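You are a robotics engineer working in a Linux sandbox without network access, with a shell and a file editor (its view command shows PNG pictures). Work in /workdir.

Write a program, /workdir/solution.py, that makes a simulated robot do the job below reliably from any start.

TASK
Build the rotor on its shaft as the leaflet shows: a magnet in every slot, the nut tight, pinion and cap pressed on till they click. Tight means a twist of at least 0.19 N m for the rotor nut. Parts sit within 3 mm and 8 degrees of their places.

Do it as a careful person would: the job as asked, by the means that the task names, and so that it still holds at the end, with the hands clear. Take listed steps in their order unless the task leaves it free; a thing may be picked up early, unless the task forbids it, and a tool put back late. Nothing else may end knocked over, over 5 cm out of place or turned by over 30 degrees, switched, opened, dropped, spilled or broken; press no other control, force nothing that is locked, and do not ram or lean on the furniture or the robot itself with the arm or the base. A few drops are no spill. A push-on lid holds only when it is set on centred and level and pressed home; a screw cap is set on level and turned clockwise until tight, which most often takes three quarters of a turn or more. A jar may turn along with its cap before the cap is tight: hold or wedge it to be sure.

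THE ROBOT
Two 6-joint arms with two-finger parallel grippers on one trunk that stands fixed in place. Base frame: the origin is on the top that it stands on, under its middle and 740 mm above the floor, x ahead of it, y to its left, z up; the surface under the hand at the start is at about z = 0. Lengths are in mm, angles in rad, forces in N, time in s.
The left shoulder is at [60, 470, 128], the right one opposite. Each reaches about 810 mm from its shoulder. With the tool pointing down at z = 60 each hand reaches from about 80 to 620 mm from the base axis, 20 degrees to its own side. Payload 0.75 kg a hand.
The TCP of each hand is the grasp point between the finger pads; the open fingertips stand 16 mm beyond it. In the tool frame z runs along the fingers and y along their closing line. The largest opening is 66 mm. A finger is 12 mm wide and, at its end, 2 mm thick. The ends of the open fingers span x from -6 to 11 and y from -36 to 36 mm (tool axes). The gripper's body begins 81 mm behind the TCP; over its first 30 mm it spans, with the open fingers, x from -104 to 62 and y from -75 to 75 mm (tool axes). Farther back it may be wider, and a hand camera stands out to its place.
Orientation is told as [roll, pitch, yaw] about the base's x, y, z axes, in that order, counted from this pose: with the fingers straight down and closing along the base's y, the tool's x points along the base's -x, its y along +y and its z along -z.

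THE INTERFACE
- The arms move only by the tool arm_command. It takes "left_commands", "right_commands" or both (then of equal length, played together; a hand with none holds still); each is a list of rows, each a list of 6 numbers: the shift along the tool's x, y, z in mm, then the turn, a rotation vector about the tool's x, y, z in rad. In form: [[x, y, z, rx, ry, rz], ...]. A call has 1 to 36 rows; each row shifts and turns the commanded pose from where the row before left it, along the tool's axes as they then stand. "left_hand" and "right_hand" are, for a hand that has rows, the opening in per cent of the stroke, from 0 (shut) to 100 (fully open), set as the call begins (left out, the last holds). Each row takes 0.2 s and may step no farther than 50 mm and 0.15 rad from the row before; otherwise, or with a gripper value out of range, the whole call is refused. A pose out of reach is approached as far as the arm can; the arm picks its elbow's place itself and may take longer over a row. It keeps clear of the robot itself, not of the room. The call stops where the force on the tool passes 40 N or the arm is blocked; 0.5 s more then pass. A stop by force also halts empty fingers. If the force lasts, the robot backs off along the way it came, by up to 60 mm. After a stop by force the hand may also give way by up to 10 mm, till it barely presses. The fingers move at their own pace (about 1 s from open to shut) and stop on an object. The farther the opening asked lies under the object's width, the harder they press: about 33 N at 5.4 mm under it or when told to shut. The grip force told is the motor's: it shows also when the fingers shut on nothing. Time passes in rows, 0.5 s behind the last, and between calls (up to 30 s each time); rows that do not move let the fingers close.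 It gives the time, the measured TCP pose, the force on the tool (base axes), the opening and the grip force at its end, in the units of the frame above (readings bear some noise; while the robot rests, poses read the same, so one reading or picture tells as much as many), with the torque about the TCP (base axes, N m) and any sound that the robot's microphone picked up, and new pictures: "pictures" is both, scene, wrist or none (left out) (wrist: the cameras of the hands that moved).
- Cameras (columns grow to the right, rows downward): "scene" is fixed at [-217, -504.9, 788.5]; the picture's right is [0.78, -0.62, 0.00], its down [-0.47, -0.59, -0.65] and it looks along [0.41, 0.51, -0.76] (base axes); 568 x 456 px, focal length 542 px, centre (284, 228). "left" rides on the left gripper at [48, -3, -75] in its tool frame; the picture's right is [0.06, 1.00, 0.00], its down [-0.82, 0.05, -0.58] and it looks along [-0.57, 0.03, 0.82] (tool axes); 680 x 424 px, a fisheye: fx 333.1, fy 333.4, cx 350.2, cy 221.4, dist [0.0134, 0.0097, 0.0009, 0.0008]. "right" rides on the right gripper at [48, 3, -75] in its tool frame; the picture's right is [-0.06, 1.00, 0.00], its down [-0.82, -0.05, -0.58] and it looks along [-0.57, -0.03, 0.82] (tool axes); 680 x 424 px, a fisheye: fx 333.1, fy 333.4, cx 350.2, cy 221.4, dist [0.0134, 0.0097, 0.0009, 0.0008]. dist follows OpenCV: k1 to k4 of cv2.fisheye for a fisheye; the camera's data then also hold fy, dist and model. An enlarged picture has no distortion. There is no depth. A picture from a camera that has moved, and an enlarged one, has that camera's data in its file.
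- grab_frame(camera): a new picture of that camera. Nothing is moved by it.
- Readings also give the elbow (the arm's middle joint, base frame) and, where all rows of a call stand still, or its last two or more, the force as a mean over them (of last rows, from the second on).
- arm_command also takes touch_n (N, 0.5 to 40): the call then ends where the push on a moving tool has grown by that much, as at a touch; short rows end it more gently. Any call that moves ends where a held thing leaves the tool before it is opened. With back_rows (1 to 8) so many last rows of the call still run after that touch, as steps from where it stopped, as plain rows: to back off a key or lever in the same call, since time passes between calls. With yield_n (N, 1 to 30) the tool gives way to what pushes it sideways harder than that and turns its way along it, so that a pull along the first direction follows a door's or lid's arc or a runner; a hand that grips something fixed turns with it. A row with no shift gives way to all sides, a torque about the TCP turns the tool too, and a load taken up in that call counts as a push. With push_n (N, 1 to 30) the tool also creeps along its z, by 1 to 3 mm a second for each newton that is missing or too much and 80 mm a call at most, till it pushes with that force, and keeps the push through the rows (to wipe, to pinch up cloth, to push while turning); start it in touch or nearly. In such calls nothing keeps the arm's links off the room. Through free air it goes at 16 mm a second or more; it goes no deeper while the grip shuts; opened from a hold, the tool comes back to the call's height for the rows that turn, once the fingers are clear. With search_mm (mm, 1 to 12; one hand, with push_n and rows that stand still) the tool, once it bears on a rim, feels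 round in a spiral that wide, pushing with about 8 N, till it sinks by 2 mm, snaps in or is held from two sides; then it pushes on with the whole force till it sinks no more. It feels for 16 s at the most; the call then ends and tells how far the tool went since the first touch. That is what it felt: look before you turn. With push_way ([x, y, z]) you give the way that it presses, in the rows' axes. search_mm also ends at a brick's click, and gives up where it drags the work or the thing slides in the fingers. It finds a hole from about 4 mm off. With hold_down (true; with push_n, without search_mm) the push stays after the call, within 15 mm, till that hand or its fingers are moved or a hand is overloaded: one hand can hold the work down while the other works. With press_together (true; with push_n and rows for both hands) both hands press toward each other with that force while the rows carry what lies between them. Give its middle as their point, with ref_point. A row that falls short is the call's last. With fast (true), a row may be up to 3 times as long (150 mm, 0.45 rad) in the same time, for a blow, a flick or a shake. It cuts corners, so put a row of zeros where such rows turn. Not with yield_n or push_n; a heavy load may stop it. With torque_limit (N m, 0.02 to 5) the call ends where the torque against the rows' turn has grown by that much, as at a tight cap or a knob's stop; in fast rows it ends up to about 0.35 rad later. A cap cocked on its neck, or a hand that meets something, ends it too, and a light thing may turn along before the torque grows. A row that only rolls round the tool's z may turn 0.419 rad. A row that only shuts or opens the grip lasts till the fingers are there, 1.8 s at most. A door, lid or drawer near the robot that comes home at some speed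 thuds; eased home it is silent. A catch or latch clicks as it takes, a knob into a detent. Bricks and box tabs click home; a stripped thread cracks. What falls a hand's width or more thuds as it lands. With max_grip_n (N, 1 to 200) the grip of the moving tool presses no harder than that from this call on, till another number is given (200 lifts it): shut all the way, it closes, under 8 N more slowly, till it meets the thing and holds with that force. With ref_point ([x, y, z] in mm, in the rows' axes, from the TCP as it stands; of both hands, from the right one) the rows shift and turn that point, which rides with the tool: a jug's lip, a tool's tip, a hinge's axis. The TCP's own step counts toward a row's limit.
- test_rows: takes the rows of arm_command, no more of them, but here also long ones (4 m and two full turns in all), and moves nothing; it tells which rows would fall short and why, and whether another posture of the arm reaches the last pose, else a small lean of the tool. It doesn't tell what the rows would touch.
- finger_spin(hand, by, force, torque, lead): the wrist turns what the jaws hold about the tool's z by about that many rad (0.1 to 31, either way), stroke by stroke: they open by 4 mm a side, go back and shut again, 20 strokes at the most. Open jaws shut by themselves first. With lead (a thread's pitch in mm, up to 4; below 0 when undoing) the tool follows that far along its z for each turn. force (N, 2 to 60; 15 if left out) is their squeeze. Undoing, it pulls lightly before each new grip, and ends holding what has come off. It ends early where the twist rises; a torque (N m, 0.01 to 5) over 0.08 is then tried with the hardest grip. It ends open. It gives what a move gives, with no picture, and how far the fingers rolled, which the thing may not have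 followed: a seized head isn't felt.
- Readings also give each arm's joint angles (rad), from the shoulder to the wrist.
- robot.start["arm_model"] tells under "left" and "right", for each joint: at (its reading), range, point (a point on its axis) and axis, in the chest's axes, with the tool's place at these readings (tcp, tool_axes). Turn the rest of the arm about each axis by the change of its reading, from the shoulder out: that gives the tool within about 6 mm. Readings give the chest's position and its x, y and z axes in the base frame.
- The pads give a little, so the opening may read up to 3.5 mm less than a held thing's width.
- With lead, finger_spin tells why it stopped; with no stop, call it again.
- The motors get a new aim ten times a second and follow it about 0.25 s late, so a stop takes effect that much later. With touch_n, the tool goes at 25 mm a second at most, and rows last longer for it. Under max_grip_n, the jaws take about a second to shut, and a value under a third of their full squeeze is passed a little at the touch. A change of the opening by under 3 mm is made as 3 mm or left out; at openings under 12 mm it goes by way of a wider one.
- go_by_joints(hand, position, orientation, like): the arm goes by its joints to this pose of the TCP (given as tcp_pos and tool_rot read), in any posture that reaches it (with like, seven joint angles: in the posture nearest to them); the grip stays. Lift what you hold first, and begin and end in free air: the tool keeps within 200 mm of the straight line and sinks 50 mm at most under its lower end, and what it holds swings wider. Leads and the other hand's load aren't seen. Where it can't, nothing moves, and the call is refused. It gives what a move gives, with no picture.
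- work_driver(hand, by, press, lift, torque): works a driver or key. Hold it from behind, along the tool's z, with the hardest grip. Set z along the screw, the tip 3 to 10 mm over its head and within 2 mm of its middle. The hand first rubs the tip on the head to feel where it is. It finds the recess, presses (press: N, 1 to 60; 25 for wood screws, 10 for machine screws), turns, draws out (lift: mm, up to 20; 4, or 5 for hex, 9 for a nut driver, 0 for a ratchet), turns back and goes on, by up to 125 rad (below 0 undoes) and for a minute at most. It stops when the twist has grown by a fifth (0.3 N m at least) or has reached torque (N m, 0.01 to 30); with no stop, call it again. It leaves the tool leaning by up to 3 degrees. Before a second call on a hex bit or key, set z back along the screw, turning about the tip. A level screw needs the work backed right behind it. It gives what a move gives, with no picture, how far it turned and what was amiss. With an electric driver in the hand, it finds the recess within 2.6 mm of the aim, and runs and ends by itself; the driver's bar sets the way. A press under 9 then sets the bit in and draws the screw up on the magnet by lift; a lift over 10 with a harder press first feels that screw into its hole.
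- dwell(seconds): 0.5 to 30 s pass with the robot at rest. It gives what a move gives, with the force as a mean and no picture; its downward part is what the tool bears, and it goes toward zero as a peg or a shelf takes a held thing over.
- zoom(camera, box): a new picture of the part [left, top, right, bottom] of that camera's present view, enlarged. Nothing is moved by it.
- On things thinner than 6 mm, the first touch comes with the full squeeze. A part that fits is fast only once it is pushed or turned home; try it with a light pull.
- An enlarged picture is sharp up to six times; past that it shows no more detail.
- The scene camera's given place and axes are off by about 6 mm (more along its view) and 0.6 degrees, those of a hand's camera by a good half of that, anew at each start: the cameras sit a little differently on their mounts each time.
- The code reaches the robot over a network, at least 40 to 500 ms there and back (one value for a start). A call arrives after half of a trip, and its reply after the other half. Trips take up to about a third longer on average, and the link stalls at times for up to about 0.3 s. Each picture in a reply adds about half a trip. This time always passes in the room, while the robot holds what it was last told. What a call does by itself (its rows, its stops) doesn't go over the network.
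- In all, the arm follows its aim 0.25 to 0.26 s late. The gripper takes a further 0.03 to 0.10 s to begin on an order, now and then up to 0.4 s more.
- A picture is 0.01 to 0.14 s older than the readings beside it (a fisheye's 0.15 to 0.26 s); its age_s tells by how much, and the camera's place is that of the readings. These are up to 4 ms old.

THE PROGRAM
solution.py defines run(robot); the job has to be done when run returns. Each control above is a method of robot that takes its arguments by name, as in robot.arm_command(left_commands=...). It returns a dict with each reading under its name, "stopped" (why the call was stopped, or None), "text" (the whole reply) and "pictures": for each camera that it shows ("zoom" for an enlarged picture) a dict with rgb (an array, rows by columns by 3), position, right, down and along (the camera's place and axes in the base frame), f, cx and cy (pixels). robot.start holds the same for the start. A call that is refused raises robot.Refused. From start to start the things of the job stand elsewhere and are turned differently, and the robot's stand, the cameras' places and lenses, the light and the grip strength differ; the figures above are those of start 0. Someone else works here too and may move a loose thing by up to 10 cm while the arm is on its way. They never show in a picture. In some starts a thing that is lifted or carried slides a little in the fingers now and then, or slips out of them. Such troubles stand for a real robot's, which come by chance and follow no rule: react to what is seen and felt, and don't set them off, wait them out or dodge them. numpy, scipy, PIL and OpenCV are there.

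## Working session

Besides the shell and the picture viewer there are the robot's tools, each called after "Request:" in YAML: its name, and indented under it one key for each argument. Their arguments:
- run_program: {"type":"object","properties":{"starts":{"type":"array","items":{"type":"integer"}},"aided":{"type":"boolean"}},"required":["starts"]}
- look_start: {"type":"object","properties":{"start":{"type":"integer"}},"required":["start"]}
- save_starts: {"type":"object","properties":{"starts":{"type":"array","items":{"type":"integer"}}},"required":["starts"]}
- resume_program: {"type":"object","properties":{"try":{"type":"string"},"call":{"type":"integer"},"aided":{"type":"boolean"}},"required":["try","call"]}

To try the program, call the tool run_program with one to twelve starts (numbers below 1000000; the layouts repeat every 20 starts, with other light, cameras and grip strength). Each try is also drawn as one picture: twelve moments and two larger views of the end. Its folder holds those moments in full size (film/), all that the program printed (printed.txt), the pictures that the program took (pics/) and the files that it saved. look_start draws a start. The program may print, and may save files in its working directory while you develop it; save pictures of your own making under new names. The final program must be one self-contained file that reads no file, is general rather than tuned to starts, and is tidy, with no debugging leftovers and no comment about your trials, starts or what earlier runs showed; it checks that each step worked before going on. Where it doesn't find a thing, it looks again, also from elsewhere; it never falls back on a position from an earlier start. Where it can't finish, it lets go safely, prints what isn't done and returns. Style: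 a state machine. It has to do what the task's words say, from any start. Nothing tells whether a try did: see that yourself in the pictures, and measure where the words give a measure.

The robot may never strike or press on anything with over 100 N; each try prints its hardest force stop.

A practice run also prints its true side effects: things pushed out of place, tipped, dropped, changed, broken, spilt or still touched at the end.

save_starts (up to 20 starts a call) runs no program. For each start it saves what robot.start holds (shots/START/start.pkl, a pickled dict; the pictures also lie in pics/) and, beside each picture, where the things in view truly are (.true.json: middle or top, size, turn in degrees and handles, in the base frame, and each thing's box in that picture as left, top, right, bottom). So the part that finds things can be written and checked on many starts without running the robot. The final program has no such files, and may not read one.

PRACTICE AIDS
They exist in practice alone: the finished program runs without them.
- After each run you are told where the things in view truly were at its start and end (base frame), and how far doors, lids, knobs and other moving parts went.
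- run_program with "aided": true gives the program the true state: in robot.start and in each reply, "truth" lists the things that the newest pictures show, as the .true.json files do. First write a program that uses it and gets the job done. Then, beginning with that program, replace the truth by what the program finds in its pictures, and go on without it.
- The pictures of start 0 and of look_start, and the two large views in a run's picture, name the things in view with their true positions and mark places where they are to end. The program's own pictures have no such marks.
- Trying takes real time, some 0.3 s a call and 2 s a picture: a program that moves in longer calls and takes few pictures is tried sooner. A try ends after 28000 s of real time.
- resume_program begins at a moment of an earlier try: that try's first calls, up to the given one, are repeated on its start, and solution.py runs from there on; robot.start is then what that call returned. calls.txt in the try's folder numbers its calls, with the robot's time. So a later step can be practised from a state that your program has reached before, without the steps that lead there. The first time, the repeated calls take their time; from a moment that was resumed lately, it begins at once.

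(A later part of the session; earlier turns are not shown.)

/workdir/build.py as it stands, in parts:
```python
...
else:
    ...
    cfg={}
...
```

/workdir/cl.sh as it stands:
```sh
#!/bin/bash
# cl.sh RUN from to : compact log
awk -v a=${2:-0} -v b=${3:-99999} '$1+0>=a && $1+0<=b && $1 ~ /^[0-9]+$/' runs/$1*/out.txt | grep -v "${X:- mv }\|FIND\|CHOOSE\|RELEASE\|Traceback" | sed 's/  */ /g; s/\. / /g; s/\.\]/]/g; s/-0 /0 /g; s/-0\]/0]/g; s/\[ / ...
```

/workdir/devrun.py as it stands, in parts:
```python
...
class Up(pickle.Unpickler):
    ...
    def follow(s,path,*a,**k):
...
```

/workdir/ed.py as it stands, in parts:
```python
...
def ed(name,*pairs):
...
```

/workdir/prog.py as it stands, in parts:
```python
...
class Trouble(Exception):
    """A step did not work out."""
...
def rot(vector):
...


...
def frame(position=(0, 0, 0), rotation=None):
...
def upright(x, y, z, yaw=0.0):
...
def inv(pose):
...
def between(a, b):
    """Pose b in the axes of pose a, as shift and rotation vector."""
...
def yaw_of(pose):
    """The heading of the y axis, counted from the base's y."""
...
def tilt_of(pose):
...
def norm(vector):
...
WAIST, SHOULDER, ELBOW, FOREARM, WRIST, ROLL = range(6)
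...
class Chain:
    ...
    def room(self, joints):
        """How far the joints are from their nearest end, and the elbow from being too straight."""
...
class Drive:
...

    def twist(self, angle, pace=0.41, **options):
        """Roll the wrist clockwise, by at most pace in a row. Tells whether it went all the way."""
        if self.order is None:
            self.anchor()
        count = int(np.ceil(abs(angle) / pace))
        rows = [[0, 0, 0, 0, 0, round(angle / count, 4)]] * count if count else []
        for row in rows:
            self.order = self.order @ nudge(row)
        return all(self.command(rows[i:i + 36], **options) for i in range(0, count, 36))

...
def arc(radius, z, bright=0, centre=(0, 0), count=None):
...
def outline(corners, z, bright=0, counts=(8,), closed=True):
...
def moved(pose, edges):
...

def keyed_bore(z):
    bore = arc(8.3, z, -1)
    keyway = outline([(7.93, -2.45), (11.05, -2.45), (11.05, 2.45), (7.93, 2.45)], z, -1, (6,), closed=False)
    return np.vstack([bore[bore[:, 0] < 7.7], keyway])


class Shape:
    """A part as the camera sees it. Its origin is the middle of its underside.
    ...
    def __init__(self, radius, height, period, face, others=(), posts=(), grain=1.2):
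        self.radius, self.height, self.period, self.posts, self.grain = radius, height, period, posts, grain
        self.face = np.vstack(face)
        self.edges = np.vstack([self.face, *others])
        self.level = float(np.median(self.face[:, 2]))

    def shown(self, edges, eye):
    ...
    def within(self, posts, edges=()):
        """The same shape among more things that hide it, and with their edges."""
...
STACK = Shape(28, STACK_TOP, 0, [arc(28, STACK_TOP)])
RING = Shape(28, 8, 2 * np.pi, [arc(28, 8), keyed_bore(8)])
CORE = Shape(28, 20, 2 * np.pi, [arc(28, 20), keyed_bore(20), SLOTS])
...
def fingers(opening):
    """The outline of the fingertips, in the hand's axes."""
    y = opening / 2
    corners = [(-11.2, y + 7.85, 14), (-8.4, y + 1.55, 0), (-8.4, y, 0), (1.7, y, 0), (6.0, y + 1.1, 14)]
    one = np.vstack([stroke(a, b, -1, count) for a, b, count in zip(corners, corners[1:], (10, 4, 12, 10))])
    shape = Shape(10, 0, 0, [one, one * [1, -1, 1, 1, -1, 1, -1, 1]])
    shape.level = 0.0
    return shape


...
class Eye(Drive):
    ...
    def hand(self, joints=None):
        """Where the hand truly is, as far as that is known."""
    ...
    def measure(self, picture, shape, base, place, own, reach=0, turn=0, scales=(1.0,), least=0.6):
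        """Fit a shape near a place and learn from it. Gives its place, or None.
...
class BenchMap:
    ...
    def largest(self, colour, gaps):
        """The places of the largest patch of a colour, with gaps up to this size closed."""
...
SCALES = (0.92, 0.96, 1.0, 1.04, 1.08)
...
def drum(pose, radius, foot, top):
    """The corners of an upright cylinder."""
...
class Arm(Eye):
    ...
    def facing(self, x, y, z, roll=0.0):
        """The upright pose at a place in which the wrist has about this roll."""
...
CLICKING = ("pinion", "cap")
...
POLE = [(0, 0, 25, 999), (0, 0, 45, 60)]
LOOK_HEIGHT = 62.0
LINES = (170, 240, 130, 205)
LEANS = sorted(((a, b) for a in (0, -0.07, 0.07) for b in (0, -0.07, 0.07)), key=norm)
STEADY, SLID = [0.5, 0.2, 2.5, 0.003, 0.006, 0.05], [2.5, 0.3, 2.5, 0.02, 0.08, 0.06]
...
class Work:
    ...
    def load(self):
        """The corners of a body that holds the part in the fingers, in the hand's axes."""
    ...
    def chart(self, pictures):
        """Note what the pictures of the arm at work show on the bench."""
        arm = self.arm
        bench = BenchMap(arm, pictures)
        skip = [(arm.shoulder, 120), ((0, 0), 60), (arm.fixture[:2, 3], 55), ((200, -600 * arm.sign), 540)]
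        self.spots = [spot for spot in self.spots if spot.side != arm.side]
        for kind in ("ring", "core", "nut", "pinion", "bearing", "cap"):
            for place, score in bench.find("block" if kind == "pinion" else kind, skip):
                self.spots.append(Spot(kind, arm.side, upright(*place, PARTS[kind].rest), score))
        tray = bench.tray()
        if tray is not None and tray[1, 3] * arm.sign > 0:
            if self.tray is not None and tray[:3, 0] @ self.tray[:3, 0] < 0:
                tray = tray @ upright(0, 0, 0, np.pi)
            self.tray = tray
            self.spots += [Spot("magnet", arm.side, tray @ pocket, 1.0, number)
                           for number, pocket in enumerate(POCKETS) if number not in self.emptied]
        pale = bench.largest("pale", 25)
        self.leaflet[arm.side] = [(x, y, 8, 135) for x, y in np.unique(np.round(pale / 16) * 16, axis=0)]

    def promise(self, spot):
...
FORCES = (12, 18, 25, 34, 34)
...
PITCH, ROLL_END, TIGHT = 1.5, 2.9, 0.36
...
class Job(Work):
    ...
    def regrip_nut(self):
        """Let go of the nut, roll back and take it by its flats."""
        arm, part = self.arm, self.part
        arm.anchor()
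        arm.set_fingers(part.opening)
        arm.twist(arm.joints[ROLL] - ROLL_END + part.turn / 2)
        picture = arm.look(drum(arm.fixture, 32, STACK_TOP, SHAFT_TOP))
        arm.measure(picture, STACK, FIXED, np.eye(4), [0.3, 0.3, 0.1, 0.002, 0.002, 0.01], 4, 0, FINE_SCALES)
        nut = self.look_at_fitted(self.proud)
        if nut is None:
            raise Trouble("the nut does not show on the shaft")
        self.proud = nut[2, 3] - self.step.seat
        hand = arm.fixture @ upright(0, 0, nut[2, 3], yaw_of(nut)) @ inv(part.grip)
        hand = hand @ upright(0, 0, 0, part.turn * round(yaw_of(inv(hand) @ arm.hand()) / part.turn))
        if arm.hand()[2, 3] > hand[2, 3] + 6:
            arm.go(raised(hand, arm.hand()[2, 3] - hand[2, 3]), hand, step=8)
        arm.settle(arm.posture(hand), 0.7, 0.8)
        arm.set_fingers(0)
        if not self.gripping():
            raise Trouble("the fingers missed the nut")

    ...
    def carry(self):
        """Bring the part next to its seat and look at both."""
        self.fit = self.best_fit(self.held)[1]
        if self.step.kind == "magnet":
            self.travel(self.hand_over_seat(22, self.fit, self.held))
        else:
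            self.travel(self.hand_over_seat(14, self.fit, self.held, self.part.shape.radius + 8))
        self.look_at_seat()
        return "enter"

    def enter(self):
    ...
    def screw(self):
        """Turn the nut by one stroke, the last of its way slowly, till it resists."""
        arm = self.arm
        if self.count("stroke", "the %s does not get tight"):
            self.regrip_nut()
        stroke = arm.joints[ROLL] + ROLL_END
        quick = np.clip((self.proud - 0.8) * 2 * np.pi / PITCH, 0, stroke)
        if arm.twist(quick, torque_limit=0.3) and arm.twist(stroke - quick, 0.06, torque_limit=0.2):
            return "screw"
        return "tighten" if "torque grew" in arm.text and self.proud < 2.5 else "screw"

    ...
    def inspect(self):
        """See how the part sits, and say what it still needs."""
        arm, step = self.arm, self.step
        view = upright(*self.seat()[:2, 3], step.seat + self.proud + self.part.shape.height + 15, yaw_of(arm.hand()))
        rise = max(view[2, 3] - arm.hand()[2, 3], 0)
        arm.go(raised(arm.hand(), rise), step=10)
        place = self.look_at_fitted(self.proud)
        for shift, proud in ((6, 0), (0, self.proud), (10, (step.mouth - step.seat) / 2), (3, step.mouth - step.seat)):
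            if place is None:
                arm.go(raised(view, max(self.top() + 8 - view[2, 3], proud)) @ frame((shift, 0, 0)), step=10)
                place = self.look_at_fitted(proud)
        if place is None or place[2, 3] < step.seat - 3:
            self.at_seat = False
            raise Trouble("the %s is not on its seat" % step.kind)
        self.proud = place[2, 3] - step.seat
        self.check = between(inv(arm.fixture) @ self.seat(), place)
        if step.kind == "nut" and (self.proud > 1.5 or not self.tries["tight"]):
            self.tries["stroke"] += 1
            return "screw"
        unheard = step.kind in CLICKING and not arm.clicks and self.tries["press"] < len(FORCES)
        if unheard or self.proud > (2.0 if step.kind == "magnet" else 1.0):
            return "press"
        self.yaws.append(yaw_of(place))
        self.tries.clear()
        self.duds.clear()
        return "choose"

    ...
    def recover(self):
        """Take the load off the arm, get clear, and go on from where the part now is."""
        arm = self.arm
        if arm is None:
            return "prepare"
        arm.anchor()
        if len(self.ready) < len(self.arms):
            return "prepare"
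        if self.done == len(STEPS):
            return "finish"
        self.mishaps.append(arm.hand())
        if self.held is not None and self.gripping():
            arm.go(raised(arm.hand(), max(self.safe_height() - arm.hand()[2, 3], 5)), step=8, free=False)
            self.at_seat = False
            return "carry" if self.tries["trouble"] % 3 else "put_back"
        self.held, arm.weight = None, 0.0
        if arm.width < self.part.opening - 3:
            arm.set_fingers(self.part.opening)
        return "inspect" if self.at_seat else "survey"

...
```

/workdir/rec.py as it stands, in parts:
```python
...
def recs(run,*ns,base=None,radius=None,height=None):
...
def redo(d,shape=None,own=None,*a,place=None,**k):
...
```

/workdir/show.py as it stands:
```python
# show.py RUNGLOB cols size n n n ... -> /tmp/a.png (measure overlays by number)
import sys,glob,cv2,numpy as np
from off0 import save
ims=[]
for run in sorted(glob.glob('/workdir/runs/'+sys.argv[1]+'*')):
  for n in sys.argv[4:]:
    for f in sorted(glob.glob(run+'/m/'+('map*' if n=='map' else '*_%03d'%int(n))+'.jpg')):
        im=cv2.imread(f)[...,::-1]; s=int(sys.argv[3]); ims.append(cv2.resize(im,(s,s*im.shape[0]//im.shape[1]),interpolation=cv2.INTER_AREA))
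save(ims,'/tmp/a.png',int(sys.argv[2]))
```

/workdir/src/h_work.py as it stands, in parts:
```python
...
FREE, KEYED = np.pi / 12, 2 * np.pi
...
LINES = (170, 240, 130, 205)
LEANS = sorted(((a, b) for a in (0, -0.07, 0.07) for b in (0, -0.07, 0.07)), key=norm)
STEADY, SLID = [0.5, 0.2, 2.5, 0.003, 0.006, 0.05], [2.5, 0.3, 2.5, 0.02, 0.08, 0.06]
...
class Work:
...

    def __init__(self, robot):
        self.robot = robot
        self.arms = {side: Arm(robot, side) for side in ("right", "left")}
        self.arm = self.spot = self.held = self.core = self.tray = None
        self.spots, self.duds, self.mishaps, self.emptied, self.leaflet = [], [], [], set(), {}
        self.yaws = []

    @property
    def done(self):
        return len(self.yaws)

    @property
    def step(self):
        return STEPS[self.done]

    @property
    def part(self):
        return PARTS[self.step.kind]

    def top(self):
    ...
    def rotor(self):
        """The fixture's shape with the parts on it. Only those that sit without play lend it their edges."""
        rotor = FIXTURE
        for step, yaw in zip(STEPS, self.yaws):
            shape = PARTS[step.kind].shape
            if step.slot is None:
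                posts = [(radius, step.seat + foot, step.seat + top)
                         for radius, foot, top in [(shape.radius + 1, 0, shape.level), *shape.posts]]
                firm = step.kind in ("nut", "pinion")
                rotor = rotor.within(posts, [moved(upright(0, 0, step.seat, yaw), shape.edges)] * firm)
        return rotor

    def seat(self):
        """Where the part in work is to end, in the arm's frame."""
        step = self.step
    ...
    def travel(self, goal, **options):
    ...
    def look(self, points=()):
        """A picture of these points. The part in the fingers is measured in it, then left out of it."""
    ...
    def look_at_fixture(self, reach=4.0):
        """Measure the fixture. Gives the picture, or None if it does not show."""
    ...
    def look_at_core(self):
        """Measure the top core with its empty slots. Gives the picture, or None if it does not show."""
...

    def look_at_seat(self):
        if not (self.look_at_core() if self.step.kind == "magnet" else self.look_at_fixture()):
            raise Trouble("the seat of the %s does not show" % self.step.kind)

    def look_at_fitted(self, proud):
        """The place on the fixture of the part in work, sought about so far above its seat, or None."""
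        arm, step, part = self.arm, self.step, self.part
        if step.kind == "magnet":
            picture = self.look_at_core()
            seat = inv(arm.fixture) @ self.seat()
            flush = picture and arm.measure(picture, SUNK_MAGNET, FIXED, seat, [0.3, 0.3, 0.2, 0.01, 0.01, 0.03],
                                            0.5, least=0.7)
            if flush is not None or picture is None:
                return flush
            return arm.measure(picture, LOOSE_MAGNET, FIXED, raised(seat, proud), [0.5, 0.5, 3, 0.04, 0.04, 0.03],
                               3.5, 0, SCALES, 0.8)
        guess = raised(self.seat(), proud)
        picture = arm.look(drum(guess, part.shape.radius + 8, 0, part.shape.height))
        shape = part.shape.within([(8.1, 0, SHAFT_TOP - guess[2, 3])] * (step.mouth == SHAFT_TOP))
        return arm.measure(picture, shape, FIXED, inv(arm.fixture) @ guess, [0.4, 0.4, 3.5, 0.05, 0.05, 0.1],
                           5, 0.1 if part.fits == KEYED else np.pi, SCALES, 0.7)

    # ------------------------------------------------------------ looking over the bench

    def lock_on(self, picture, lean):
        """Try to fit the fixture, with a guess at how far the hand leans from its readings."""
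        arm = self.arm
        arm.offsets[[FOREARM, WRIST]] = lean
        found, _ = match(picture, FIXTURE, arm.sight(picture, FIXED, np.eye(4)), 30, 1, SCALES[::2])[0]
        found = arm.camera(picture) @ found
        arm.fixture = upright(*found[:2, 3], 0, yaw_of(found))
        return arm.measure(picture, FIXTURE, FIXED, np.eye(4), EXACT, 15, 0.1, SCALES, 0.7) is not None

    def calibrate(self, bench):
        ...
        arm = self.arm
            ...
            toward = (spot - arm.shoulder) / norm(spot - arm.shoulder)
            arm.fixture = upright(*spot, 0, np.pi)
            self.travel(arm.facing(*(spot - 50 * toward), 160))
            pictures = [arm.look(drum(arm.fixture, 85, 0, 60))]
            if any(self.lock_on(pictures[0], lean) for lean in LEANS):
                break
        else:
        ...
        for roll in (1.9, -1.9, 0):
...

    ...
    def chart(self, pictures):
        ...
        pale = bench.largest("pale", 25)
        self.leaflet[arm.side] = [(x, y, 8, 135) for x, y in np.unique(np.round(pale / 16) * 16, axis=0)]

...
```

View /tmp/a.png

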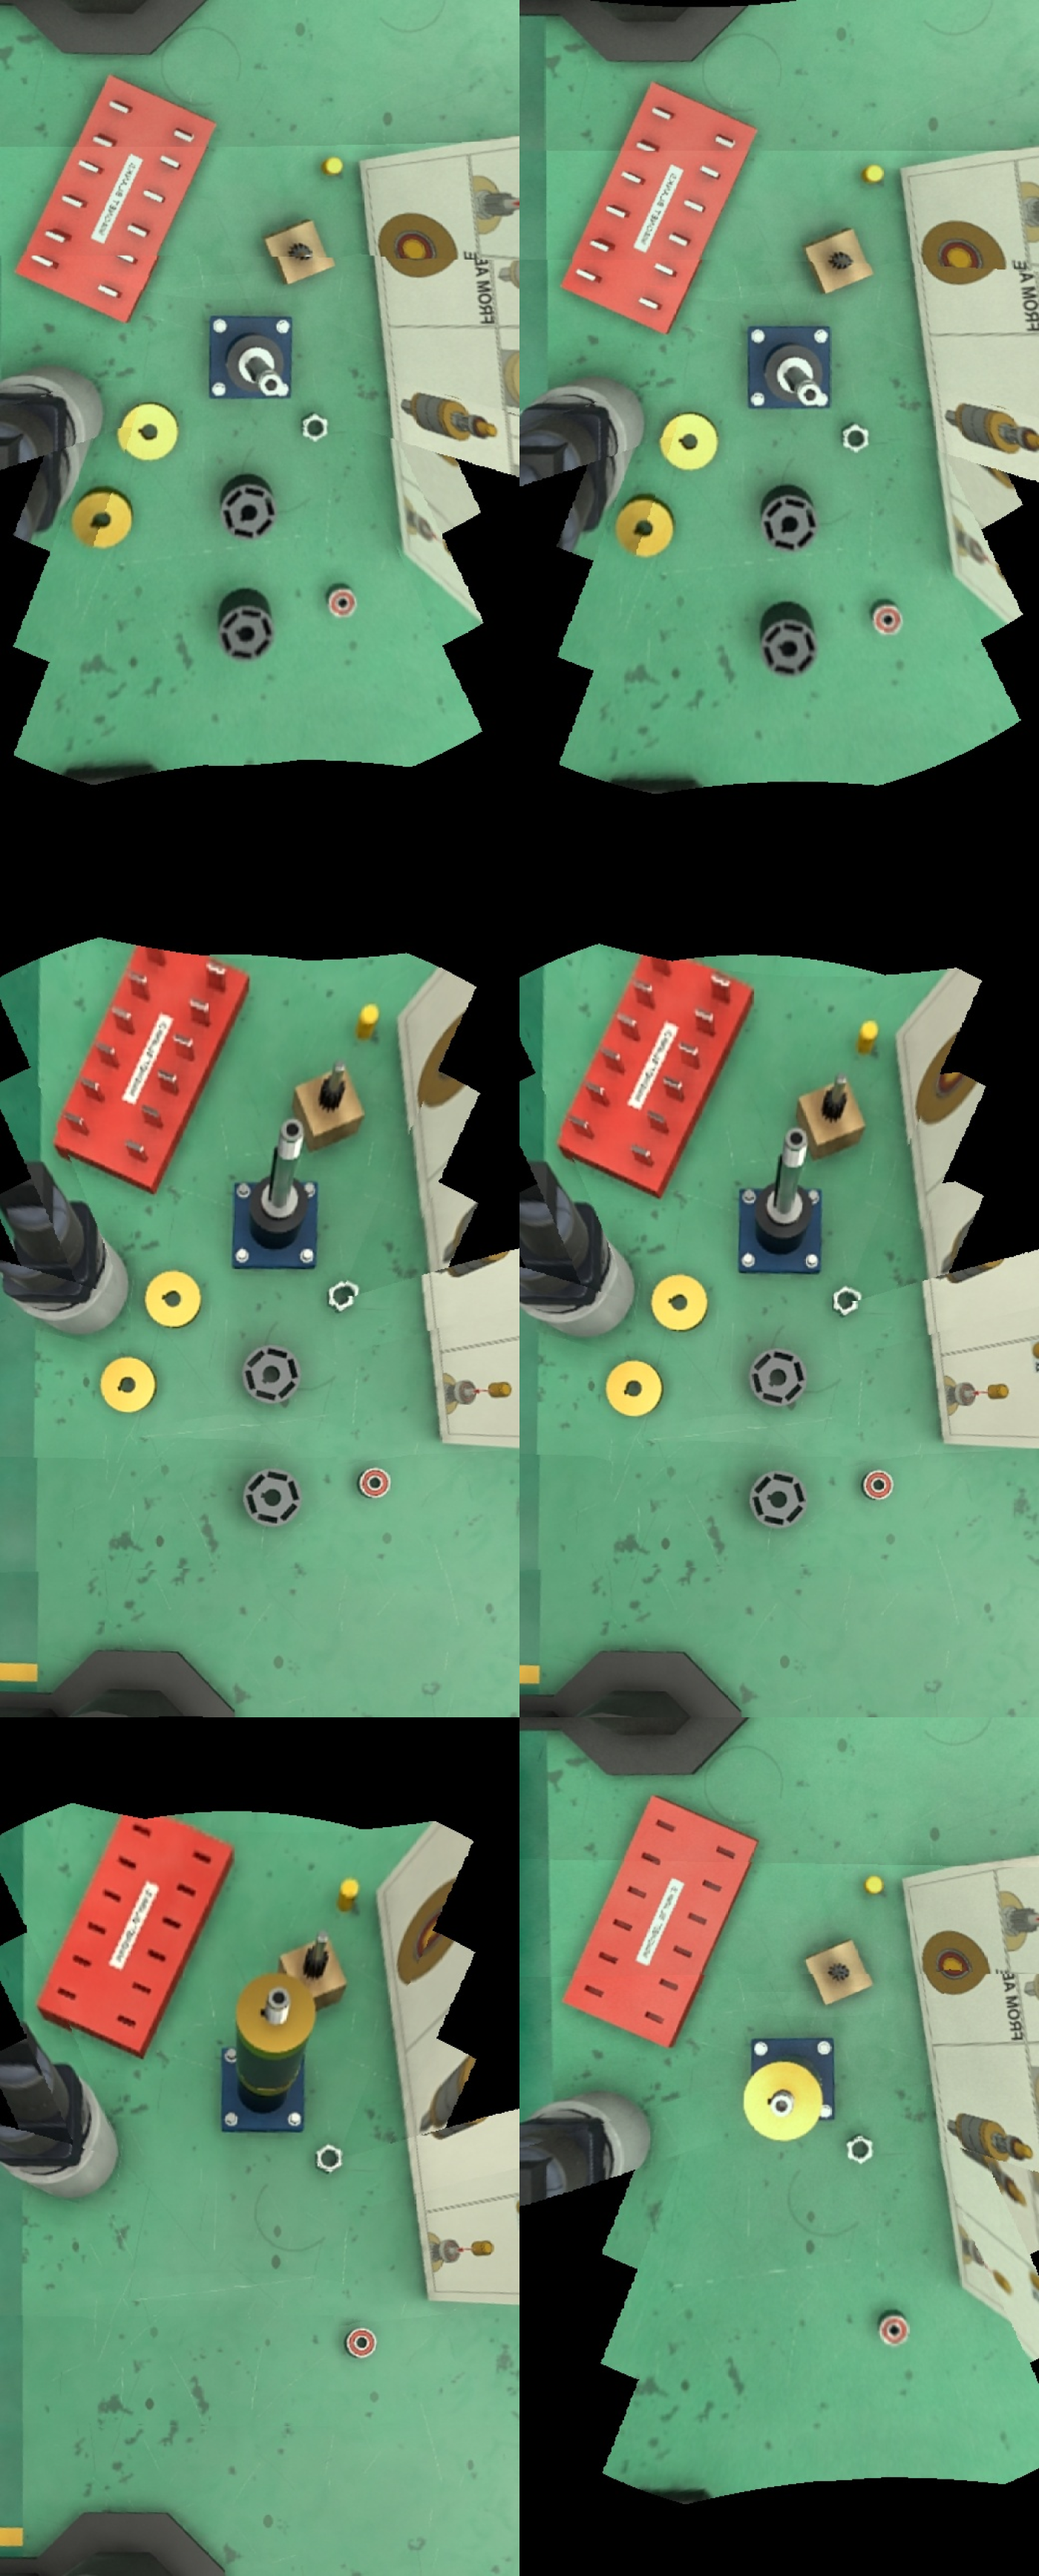

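```bash
cd /workdir && cat > /tmp/t.py <<'E'
from rec import *
def bore(z,b):
    e=keyed_bore(z); e[:,6]=b; return e
R2=Shape(28,8,2*np.pi,[arc(28,8),bore(8,0)])
for run in ('036_start41','036_start56','036_start45','036_start50'):
    out=[]
    for d in recs(run,radius=28,height=8):
        if d['own'] is not None and d['base']=='hand' and list(d['own'])!=list(STEADY): continue
        a=redo(d); b=redo(d,R2)
        out.append('%s%s %.2f/%.2f d%.1f,%.0f'%(d['f'][-7:-4],d['base'][0],a.quality,b.quality,norm(between(a.pose,b.pose)[:3]),1e3*between(a.pose,b.pose)[5]))
    print(run,' | '.join(out))
E
python3 - < /tmp/t.py
cat > /tmp/t.py <<'E'
from rec import *
ims=[]
for d in recs('036_start56',197,199,200):
    best=[]
    for tilt in (0,0.15,-0.15,0.3,-0.3):
        g=d['place'].copy(); g[2,3]=143.5
        yaw=yaw_of(inv(d['e'].fixture)@d['e'].hand())
        g=upright(*g[:3,3],yaw)@frame((0,0,0),rot([0,tilt,0]))
        f=redo(d,None,[0.8,0.8,3.5,0.1,0.1,0.1],5,0,SCALES,0.7,place=g)
        print(d['f'][-7:-4],tilt,'%.2f s%.0f'%(f.quality,f.surprise),None if f.result is None else between(upright(0,0,0,yaw),f.result))
E
python3 - < /tmp/t.py
```

```text
036_start41 011b 0.04/0.04 d0.3,3 | 012b 1.00/1.00 d0.0,0 | 013h 0.86/1.00 d0.0,1 | 014h 0.72/1.00 d0.0,-8 | 017h 0.82/0.97 d0.0,1 | 019h 0.74/0.99 d0.1,-51 | 021h 0.81/0.98 d0.0,1 | 023h 0.72/0.99 d0.1,-44 | 025h 0.85/1.00 d0.0,1 | 027b 1.00/1.00 d0.0,0 | 028h 0.98/1.00 d0.0,-0 | 029h 0.65/1.00 d0.0,-6 | 035h 0.64/1.00 d0.0,-3 | 041h 0.66/1.00 d0.1,-5 | 047b 0.13/0.18 d0.2,75 | 048b 0.00/0.00 d0.0,0 | 049b 1.00/1.00 d0.0,0 | 050h 0.81/1.00 d0.0,3 | 051h 0.73/0.99 d0.1,-44 | 053h 0.84/1.00 d0.0,1 | 055h 0.72/0.98 d0.1,-39 | 058h 0.82/0.97 d0.0,1 | 060h 0.75/0.99 d0.1,-57 | 062h 0.84/0.99 d0.0,2 | 064b 1.00/1.00 d0.0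,0 | 065h 0.97/1.00 d0.0,-0 | 066h 0.64/1.00 d0.0,-6 | 072h 0.64/1.00 d0.0,-5 | 078h 0.62/1.00 d0.0,-5 | 084b 1.00/1.00 d0.0,-0 | 085h 0.82/1.00 d0.0,2 | 086h 0.75/1.00 d0.1,-7 | 088h 0.83/0.99 d0.0,0
036_start56 011b 1.00/1.00 d0.0,0 | 012h 1.00/1.00 d0.0,0 | 013h 0.94/0.99 d0.0,-3 | 015h 0.90/1.00 d0.0,-0 | 017f 0.89/0.71 d0.0,59 | 140b 1.00/1.00 d0.0,0 | 141b 1.00/1.00 d0.0,-0 | 142h 0.90/1.00 d0.0,1 | 143h 0.62/0.95 d0.0,10 | 149h 0.62/0.95 d0.0,9 | 155b 0.20/0.22 d0.0,1 | 156b 1.00/1.00 d0.0,-0 | 157h 1.00/1.00 d0.0,-0 | 158h 0.93/1.00 d0.0,1 | 160h 0.96/0.98 d0.0,0 | 162f 0.93/0.84 d0.0,-1
036_start45 011b 1.00/1.00 d0.0,0 | 012h 1.00/1.00 d0.0,0 | 013h 0.90/1.00 d0.0,1 | 015h 0.98/1.00 d0.0,0 | 017h 0.98/0.99 d0.0,0 | 019f 0.97/0.73 d0.0,-50 | 137b 1.00/1.00 d0.0,0 | 138h 0.99/1.00 d0.0,-0 | 139h 0.96/1.00 d0.0,1 | 141h 0.95/1.00 d0.0,1 | 143f 0.99/0.87 d0.0,-1
036_start50 012b 0.99/0.99 d0.0,0 | 013h 1.00/1.00 d0.0,-0 | 014h 0.85/1.00 d0.0,0 | 016h 0.95/0.98 d0.0,0 | 018f 0.88/0.77 d0.0,0 | 142b 1.00/1.00 d0.0,-0 | 143h 1.00/1.00 d0.0,-0 | 144h 0.88/1.00 d0.0,-1 | 146h 0.99/0.99 d0.0,0 | 148f 0.95/0.85 d0.1,-8
197 0 0.35 s2 None
197 0.15 0.95 s2 [  0.05  -0.06 144.07   0.     0.27  -0.  ]
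197 -0.15 0.27 s3 None
197 0.3 0.95 s0 [  0.05  -0.06 144.05   0.     0.28  -0.  ]
197 -0.3 0.24 s4 None
199 0 0.49 s5 None
199 0.15 0.94 s2 [  0.1    0.04 143.67   0.     0.27  -0.  ]
199 -0.15 0.33 s1 None
199 0.3 0.94 s0 [  0.07   0.04 143.61   0.     0.28  -0.  ]
199 -0.3 0.33 s3 None
200 0 0.97 s8 [  0.14   0.05 143.73   0.     0.27  -0.  ]
200 0.15 0.97 s2 [  0.12   0.05 143.66   0.     0.27  -0.  ]
200 -0.15 0.34 s3 None
200 0.3 0.96 s0 [  0.1    0.05 143.59   0.     0.28  -0.  ]
200 -0.3 0.33 s3 None
```

```bash
cd /workdir; W=150 ./cl.sh 036_start57 0 48 | head -30; W=150 ./cl.sh 036_start50 546 556; cat src/a_geom.py | sed -n 1,83p; cat src/f_bench.py; python3 show.py 036_start57 4 400 6 7 8 9 18 19 20 21
```

```text
 0 0.0 PREPARE 0 ring
 5 12.4 see 001 r hand r10 q0.99 v1.00 s5 hand[0 0 0 0 0 0] own[0 0 0 0 0 0]
 15 28.1 see 002 r fixture r59 q0.93 v1.00 s2 hand[1 7.1 -2 -38.9 2.5 -24 ] own[0.1 0 0.3 0.5 -0.1 0.1]
 17 34.5 see 003 r fixture r59 q0.99 v1.00 s1 hand[-1.2 -0.2 -0.3 2.2 -2.4 -1.6] own[0 0 0 0 0 0]
 20 45.7 see 004 r fixture r59 q0.99 v1.00 s0 hand[-0.1 0 0 0.7 0.5 -0.2] own[0 0 0 0 0 0]
 22 51.7 see 005 r fixture r59 q0.92 v1.00 s0 hand[0 0 0.1 0.2 0.6 0.2] own[0 0 0 0 0 0]
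 24 58.1 see 006 l hand r10 q1.00 v1.00 s1 hand[0 0 0 0 0 0] own[0 0 0 0 0.1 -0.1]
 34 73.5 see 007 l fixture r59 q0.34 v1.00 s4 FAIL
 34 73.5 see 008 l fixture r59 q0.30 v1.00 s4 FAIL
 34 73.5 see 009 l fixture r59 q0.17 v0.97 s2 FAIL
 34 73.5 see 010 l fixture r59 q0.15 v0.72 s1 FAIL
 34 73.5 see 011 l fixture r59 q0.19 v0.91 s2 FAIL
 34 73.5 see 012 l fixture r59 q0.17 v0.64 s1 FAIL
 34 73.5 see 013 l fixture r59 q0.16 v0.48 s1 FAIL
 34 73.5 see 014 l fixture r59 q0.13 v0.77 s3 FAIL
 34 73.5 see 015 l fixture r59 q0.12 v0.77 s3 FAIL
 36 77.8 see 016 l fixture r59 q0.14 v1.00 s1 FAIL
 36 77.8 see 017 l fixture r59 q0.13 v1.00 s1 FAIL
 36 77.8 see 018 l fixture r59 q0.55 v0.84 s9 FAIL
 36 77.8 see 019 l fixture r59 q0.41 v0.84 s16 FAIL
 36 77.8 see 020 l fixture r59 q0.81 v0.85 s0 hand[5.9 1.1 0.3 -7.3 -18.1 3.1] own[0 0 -0.1 0 0 0.1]
 38 84.4 see 021 l fixture r59 q0.98 v1.00 s1 hand[-1.8 0.7 0.3 -4 -3.1 2.4] own[0 0 0 0.1 0 0 ]
 41 95.9 see 022 l fixture r59 q0.98 v1.00 s1 hand[-1.2 0.4 0 -1.8 1.1 0.8] own[0 0 0 0 0 0]
 43 101.9 see 023 l fixture r59 q0.96 v1.00 s1 hand[-1.2 0 0.1 -0.2 1.6 0.6] own[0 0 0 0 0 0]
 45 107.5 see 024 l bench r28 q1.00 v1.00 s0 hand[-0.7 0.5 -0.7 0.2 1.1 0 ] own[-1.6 1.3 0 -0.1 0.2 -2723.3]
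 45 107.5 PICK 0 ring
 546 1044.2 see 194 l hand r15 q0.94 v0.86 s0 hand[0 0 0 0 0 0] own[0 0 0 0 0.2 -1.3]
 546 1044.2 see 195 l fixture r59 q0.00 v0.00 s0 FAIL
 546 1044.2 TROUBLE the seat of the bearing does not show
 546 1044.2 RECOVER 18 bearing
 548 1046.8 PUT_BACK 18 bearing
 553 1059.5 TROUBLE there is no way to a pose
 553 1059.5 RECOVER 18 bearing
 554 1060.4 SURVEY 18 bearing
import re
from collections import Counter, namedtuple
from contextlib import suppress
from itertools import product

import cv2
import numpy as np
from scipy.spatial.transform import Rotation


class Trouble(Exception):
    """A step did not work out."""


# ---------------------------------------------------------------- frames

def rot(vector):
    return cv2.Rodrigues(np.asarray(vector, float))[0]


def rotvec(matrix):
    return Rotation.from_matrix(matrix).as_rotvec()


def frame(position=(0, 0, 0), rotation=None):
    pose = np.eye(4)
    pose[:3, 3] = position
    if rotation is not None:
        pose[:3, :3] = rotation
    return pose


def upright(x, y, z, yaw=0.0):
    return frame((x, y, z), rot([0, 0, yaw]))


def pitched(pose, angle):
    return pose @ frame(rotation=rot([0, angle, 0]))


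def raised(pose, height):
    return frame((0, 0, height)) @ pose


def slid(pose, x, y, yaw):
    """A pose shifted along the base's axes and turned about its own z."""
    return frame((x, y, 0)) @ pose @ upright(0, 0, 0, yaw)


def inv(pose):
    return frame(-pose[:3, :3].T @ pose[:3, 3], pose[:3, :3].T)


def apply(pose, points):
    return np.asarray(points, float) @ pose[:3, :3].T + pose[:3, 3]


def nudge(twist):
    """The pose that shifts by twist[:3] and turns by twist[3:]."""
    return frame(twist[:3], rot(twist[3:]))


def between(a, b):
    """Pose b in the axes of pose a, as shift and rotation vector."""
    step = inv(a) @ b
    return np.r_[step[:3, 3], rotvec(step[:3, :3])]


def wrap(angle, period=2 * np.pi):
    return (angle + period / 2) % period - period / 2


def yaw_of(pose):
    """The heading of the y axis, counted from the base's y."""
    return np.arctan2(-pose[0, 1], pose[1, 1])


def tilt_of(pose):
    return np.arccos(np.clip(pose[2, 2], -1, 1))


def norm(vector):
    return float(np.linalg.norm(vector))


# ---------------------------------------------------------------- finding things on the bench

XS, YS = np.arange(-60.0, 460), np.arange(-430.0, 430)
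MAP_LEVEL = 12.0
BENCH_COLOUR = np.array([100.0, 165.0, 125.0])

# What each kind shows from above: a colour, and the radii between which it lies.
LOOKS = {
    "fixture": [("blue", 30, 40)],
    "ring": [("brassy", 12, 24), ("dim", 0, 5), ("cool", 30, 35), ("green", 31, 38)],
    "core": [("grey", 11, 25), ("dim", 0, 25), ("green", 35, 41)],
    "nut": [("grey", 9, 12), ("dull", 0, 5), ("green", 18, 24)],
    "bearing": [("reddish", 8.5, 11.5), ("green", 20, 26)],
    "cap": [("warm", 0, 6), ("green", 15, 20)],
    "block": [("warm", 17, 23), ("dim", 0, 8), ("cool", 36, 41), ("green", 38, 44)],
}


def colours(image):
    """Where an image has each colour. Brass may mirror the lamp, and then it is nearly white."""
    r, g, b = image.transpose(2, 0, 1) + 1
    green = (g > 1.3 * r) & (g > 1.1 * b)
    red = r > 1.6 * g
    warm = (r > 0.85 * g) & (b < 0.8 * r) & ~red
    blue = (b > 1.1 * g) & (b > 1.5 * r)
    return {"green": green, "red": red, "reddish": (r > 1.2 * g) & (b > 0.65 * g), "warm": warm, "cool": ~warm,
            "brassy": warm | ~(green | red) & (r > 150), "blue": blue, "grey": ~(green | red | warm | blue),
            "dim": r < 170, "dull": r < 110, "pale": ~green & (b > 90) & (g > 110)}


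class BenchMap:
    """The bench from above, pieced together from a hand's pictures; a millimetre to a pixel."""

    def __init__(self, arm, pictures):
        x, y = np.meshgrid(XS, YS)
        image, best = np.zeros((*x.shape, 3), np.float32), np.zeros(x.shape)
        for picture in pictures:
            camera = arm.camera(picture)
            flat, seen = picture.flatten(inv(camera) @ frame((0, 0, MAP_LEVEL)), XS, YS)
            steep = seen * np.cos(np.arctan2(np.hypot(x - camera[0, 3], y - camera[1, 3]), camera[2, 3]))
            bench = (steep > 0.75) & (flat[..., 1] > 1.15 * flat[..., 0]) & (flat[..., 1] > flat[..., 2])
            if bench.any():
                take = steep > np.maximum(best, 0.55)
                image[take], best[take] = flat[take] * BENCH_COLOUR / np.median(flat[bench], axis=0), steep[take]
        self.image, self.seen, self.colours = image, best > 0, colours(image)

    def share(self, colour, inner, outer):
        """For each place, the share of a ring about it that has this colour; what is not seen counts a little."""
        radius = np.hypot(*np.mgrid[-int(outer):int(outer) + 1, -int(outer):int(outer) + 1])
        ring = ((radius >= inner) & (radius <= outer)).astype(np.float32)
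        values = np.where(self.seen, self.colours[colour], 0.25).astype(np.float32)
        return cv2.filter2D(values, -1, ring / ring.sum())

    def find(self, kind, skip, least=0.3):
        """The places that look like this kind of thing, with their scores, but for circles to skip."""
        score = np.prod([self.share(*zone) for zone in LOOKS[kind]], axis=0)
        score = cv2.GaussianBlur(score, (0, 0), 1.5) * self.seen
        x, y = np.meshgrid(XS, YS)
        for spot, radius in skip:
            score[np.hypot(x - spot[0], y - spot[1]) < radius] = 0
        found = []
        while len(found) < 4 and score.max() > least:
            at = np.unravel_index(score.argmax(), score.shape)
            found.append((np.array([x[at], y[at]]), score[at]))
            score[np.hypot(x - x[at], y - y[at]) < 40] = 0
        return found

    def largest(self, colour, gaps):
        """The places of the largest patch of a colour, with gaps up to this size closed."""
        mask = cv2.morphologyEx((self.colours[colour] & self.seen).astype(np.uint8), cv2.MORPH_OPEN, np.ones((5, 5)))
        mask = cv2.morphologyEx(mask, cv2.MORPH_CLOSE, np.ones((gaps, gaps)))
        count, labels, stats, _ = cv2.connectedComponentsWithStats(mask)
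        j, i = np.nonzero(labels == 1 + stats[1:, cv2.CC_STAT_AREA].argmax()) if count > 1 else ([], [])
        return np.c_[XS[i], YS[j]]

    def tray(self):
        """The pose of the red tray, x along its rows, or None."""
        places = self.largest("red", 15)
        if len(places) < 8000:
            return None
        (x, y), size, angle = cv2.minAreaRect(places.astype(np.float32))
        return upright(x, y, 0, np.radians(angle + 90 * (size[1] > size[0])))
```

View /tmp/a.png

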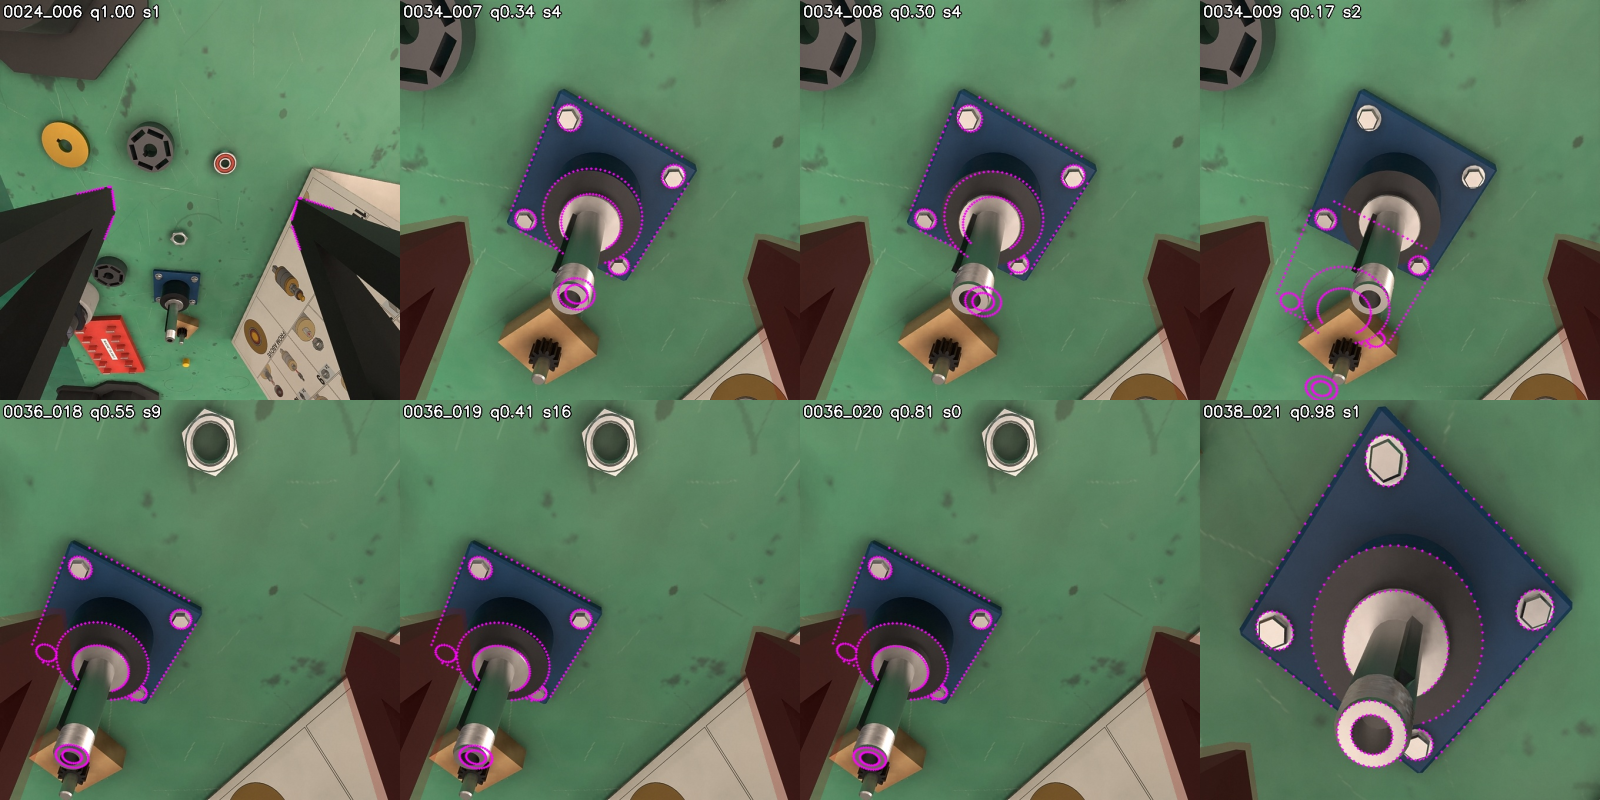

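```bash
cd /workdir && cat ed.py && python3 - <<'E'
from ed import ed
ed('c',
'''def keyed_bore(z):
    bore = arc(8.3, z, -1)
    keyway = outline([(7.93, -2.45), (11.05, -2.45), (11.05, 2.45), (7.93, 2.45)], z, -1, (6,), closed=False)''',
'''def keyed_bore(z, bright=-1):
    bore = arc(8.3, z, bright)
    keyway = outline([(7.93, -2.45), (11.05, -2.45), (11.05, 2.45), (7.93, 2.45)], z, bright, (6,), closed=False)''',
'[arc(28, 8), keyed_bore(8)]','[arc(28, 8), keyed_bore(8, 0)]',
'''        self.level = float(np.median(self.face[:, 2]))
''','''
    @property
    def level(self):
        return float(np.median(self.face[:, 2]))
''',
'''    shape = Shape(10, 0, 0, [one, one * [1, -1, 1, 1, -1, 1, -1, 1]])
    shape.level = 0.0
    return shape
''','''    shape = Shape(10, 0, 0, [one, one * [1, -1, 1, 1, -1, 1, -1, 1]])
    shape.level = 0.0
    return shape
''')
ed('c','''
    @property
    def level(self):
        return float(np.median(self.face[:, 2]))
''','''        self.level = float(np.median(self.face[:, 2]))
''')
ed('h',
'''                rotor = rotor.within(posts, [moved(upright(0, 0, step.seat, yaw), shape.edges)] * firm)
        return rotor
''','''                rotor = rotor.within(posts, [moved(upright(0, 0, step.seat, yaw), shape.edges)] * firm)
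        if self.step.seat >= STACK_TOP:
            rotor.face, rotor.level = STACK.face, STACK.level
        return rotor
''',
'''    def look_at_seat(self):
        if not (self.look_at_core() if self.step.kind == "magnet" else self.look_at_fixture()):
            raise Trouble("the seat of the %s does not show" % self.step.kind)
''','''    def look_at_seat(self):
        return self.look_at_core() if self.step.kind == "magnet" else self.look_at_fixture()
''',
('''        shape = part.shape.within([(8.1''','''0.1 if part.fits == KEYED else np.pi, SCALES, 0.7)
'''),
'''        keyed = part.fits == KEYED
        shape = part.shape.within([(11.2 if keyed else 8.1, 0, SHAFT_TOP - guess[2, 3])] * (step.mouth == SHAFT_TOP))
        axis = (inv(guess) @ arm.hand())[:3, 1]
        for tilt in (0, 0.25, -0.25)[:3 if proud > 3 else 1]:
            place = inv(arm.fixture) @ guess @ frame(rotation=rot(axis * tilt))
            place = arm.measure(picture, shape, FIXED, place, [0.4, 0.4, 3.5, 0.06, 0.06, 0.1], 5,
                                0.1 if keyed else np.pi, SCALES, 0.7)
            if place is not None:
                break
        return place
''',
'''    def lock_on(self, picture, lean):
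        """Try to fit the fixture, with a guess at how far the hand leans from its readings."""
        arm = self.arm
        arm.offsets[[FOREARM, WRIST]] = lean
''','''    def lock_on(self, picture, spot, lean):
        """Try to fit the fixture near a spot, with a guess at how far the hand leans from its readings."""
        arm = self.arm
        arm.offsets[[FOREARM, WRIST]], arm.fixture = lean, upright(*spot, 0, np.pi)
''',
'''            arm.fixture = upright(*spot, 0, np.pi)
            self.travel(arm.facing(*(spot - 50 * toward), 160))
            pictures = [arm.look(drum(arm.fixture, 85, 0, 60))]
            if any(self.lock_on(pictures[0], lean) for lean in LEANS):''',
'''            arm.offsets[[FOREARM, WRIST]], arm.fixture = 0, upright(*spot, 0, np.pi)
            self.travel(arm.facing(*(spot - 50 * toward), 160))
            pictures = [arm.look(drum(arm.fixture, 85, 0, 60))]
            if any(self.lock_on(pictures[0], spot, lean) for lean in LEANS):''',
'LEANS = sorted(((a, b) for a in (0, -0.07, 0.07) for b in (0, -0.07, 0.07)), key=norm)',
'LEANS = sorted(product(np.linspace(-0.09, 0.09, 5), repeat=2), key=norm)',
'''        self.leaflet[arm.side] = [(x, y, 8, 135) for x, y in np.unique(np.round(pale / 16) * 16, axis=0)]''',
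'''        self.leaflet[arm.side] = [(x + 0.5 * top - 15, y, 8, top) for top in (30, 60, 90, 135)
                                  for x, y in np.unique(np.round(pale / 16) * 16, axis=0)]''')
E
python3 - <<'E'
import subprocess
print(subprocess.run('cd /workdir; sed -n "/def look_at_fitted/,/looking over/p" src/h_work.py',shell=True,capture_output=True,text=True).stdout)
E
```

```text
# tiny edit helper
def ed(name,*pairs):
    import glob
    p=glob.glob('/workdir/src/%s_*.py'%name)[0]; s=open(p).read()
    for a,b in zip(pairs[::2],pairs[1::2]):
        if isinstance(a,tuple):
            i=s.index(a[0]); j=s.index(a[1],i+1) if a[1] else len(s); s=s[:i]+b+s[j:]
        else:
            assert s.count(a)==1,(s.count(a),a); s=s.replace(a,b)
    open(p,'w').write(s)
    def look_at_fitted(self, proud):
        """The place on the fixture of the part in work, sought about so far above its seat, or None."""
        arm, step, part = self.arm, self.step, self.part
        if step.kind == "magnet":
            picture = self.look_at_core()
            seat = inv(arm.fixture) @ self.seat()
            flush = picture and arm.measure(picture, SUNK_MAGNET, FIXED, seat, [0.3, 0.3, 0.2, 0.01, 0.01, 0.03],
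                                            0.5, least=0.7)
            if flush is not None or picture is None:
                return flush
            return arm.measure(picture, LOOSE_MAGNET, FIXED, raised(seat, proud), [0.5, 0.5, 3, 0.04, 0.04, 0.03],
                               3.5, 0, SCALES, 0.8)
        guess = raised(self.seat(), proud)
        picture = arm.look(drum(guess, part.shape.radius + 8, 0, part.shape.height))
        keyed = part.fits == KEYED
        shape = part.shape.within([(11.2 if keyed else 8.1, 0, SHAFT_TOP - guess[2, 3])] * (step.mouth == SHAFT_TOP))
        axis = (inv(guess) @ arm.hand())[:3, 1]
        for tilt in (0, 0.25, -0.25)[:3 if proud > 3 else 1]:
            place = inv(arm.fixture) @ guess @ frame(rotation=rot(axis * tilt))
            place = arm.measure(picture, shape, FIXED, place, [0.4, 0.4, 3.5, 0.06, 0.06, 0.1], 5,
                                0.1 if keyed else np.pi, SCALES, 0.7)
            if place is not None:
                break
        return place
0.1 if part.fits == KEYED else np.pi, SCALES, 0.7)

    # ------------------------------------------------------------ looking over the bench
```

```bash
cd /workdir && python3 - <<'E'
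from ed import ed
ed('h','''0.1 if part.fits == KEYED else np.pi, SCALES, 0.7)

''','''
''',
'''        pale = bench.largest("pale", 25)
        self.leaflet[arm.side] = [(x + 0.5 * top - 15, y, 8, top) for top in (30, 60, 90, 135)
                                  for x, y in np.unique(np.round(pale / 16) * 16, axis=0)]''',
'''        foot = {y: x for x, y in np.unique(np.round(bench.largest("pale", 25) / 8) * 8, axis=0)[::-1]}
        self.leaflet[arm.side] = [(x + back, y, 8, top) for y, x in foot.items() for back, top in LEAFLET_SLOPE]''',
'''LOOK_HEIGHT = 62.0
''','''LEAFLET_SLOPE = [(0, 30), (16, 60), (32, 90), (50, 135)]
LOOK_HEIGHT = 62.0
''',
'''        skip = [(arm.shoulder, 120), ((0, 0), 60), (arm.fixture[:2, 3], 55), ((200, -600 * arm.sign), 540)]''',
'''        skip = [(arm.shoulder, 120), (arm.shoulder - [120, 0], 130), ((0, 0), 60), (arm.fixture[:2, 3], 55),
                ((200, -600 * arm.sign), 540)]''')
ed('b','''    def twist(self, angle, pace=0.41, **options):''',
'''    def wound(self):
        """How far the wrist is rolled clockwise from its middle."""
        return -self.joints[ROLL] * np.sign(self.chain.axes[ROLL, 2])

    def twist(self, angle, pace=0.41, **options):''')
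ed('i','arm.twist(arm.joints[ROLL] - ROLL_END + part.turn / 2)','arm.twist(part.turn / 2 - ROLL_END - arm.wound())',
'stroke = arm.joints[ROLL] + ROLL_END','stroke = max(ROLL_END - arm.wound(), 0)',
'''        self.look_at_seat()
        return "enter"
''','''        if self.look_at_seat() is None:
            raise Trouble("the seat of the %s does not show" % self.step.kind)
        return "enter"
''',
'''        unheard = step.kind in CLICKING and not arm.clicks and self.tries["press"] < len(FORCES)
        if unheard or self.proud > (2.0 if step.kind == "magnet" else 1.0):''',
'''        clicked = step.kind in CLICKING and arm.clicks > 0
        unheard = step.kind in CLICKING and not clicked and self.tries["press"] < len(FORCES)
        if unheard or self.proud > (2.0 if clicked or step.kind == "magnet" else 1.0):''',
'''        self.mishaps.append(arm.hand())
''','''        self.mishaps.append(arm.hand())
        if arm.chain.room(arm.joints) < 0.05:
            arm.follow([np.clip(arm.joints, *(arm.chain.limits + [0.1, -0.1]).T)], free=False)
''')
E
python3 build.py && python3 - <<'E'
from rec import *
import devrun
job=devrun.Up(open(glob.glob('runs/036_start53/ck/0468_screw_16.pkl')[0],'rb')).load()[1]
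for s,a in job.arms.items(): print(s,a.chain.axes[ROLL],a.joints[ROLL],a.wound(),a.chain.limits.T)
job=devrun.Up(open(glob.glob('runs/036_start50/ck/0548_put*')[0],'rb')).load()[1]
print(sorted(glob.glob('runs/036_start50/ck/055*')))
job=devrun.Up(open(glob.glob('runs/036_start50/ck/0553_rec*')[0],'rb')).load()[1]
a=job.arm; print(a.joints,a.hand()[:3,3],yaw_of(a.hand()),tilt_of(a.hand()),job.place[:3,3],a.chain.room(a.joints))
E
```

```text
right [-0.01 -0.   -1.  ] 2.670221931388633 2.670221931388633 [[-3.05 -1.82  0.03 -3.05 -1.83 -3.05]
 [ 3.05  1.22  3.11  3.05  2.2   3.05]]
left [ 0.01 -0.    1.  ] -1.0602878085162992 1.0602878085162992 [[-3.05 -1.82  0.03 -3.05 -1.83 -3.05]
 [ 3.05  1.22  3.11  3.05  2.2   3.05]]
['runs/036_start50/ck/0553_choose_18.pkl', 'runs/036_start50/ck/0553_find_18.pkl', 'runs/036_start50/ck/0553_recover_18.pkl', 'runs/036_start50/ck/0554_survey_18.pkl']
[ 0.69  0.09  2.24  0.29  0.63 -1.08] [297.38 222.64   5.76] -1.5552478599986899 0.2505133227817261 [296.89 227.     0.  ] 0.8698722661260976
```

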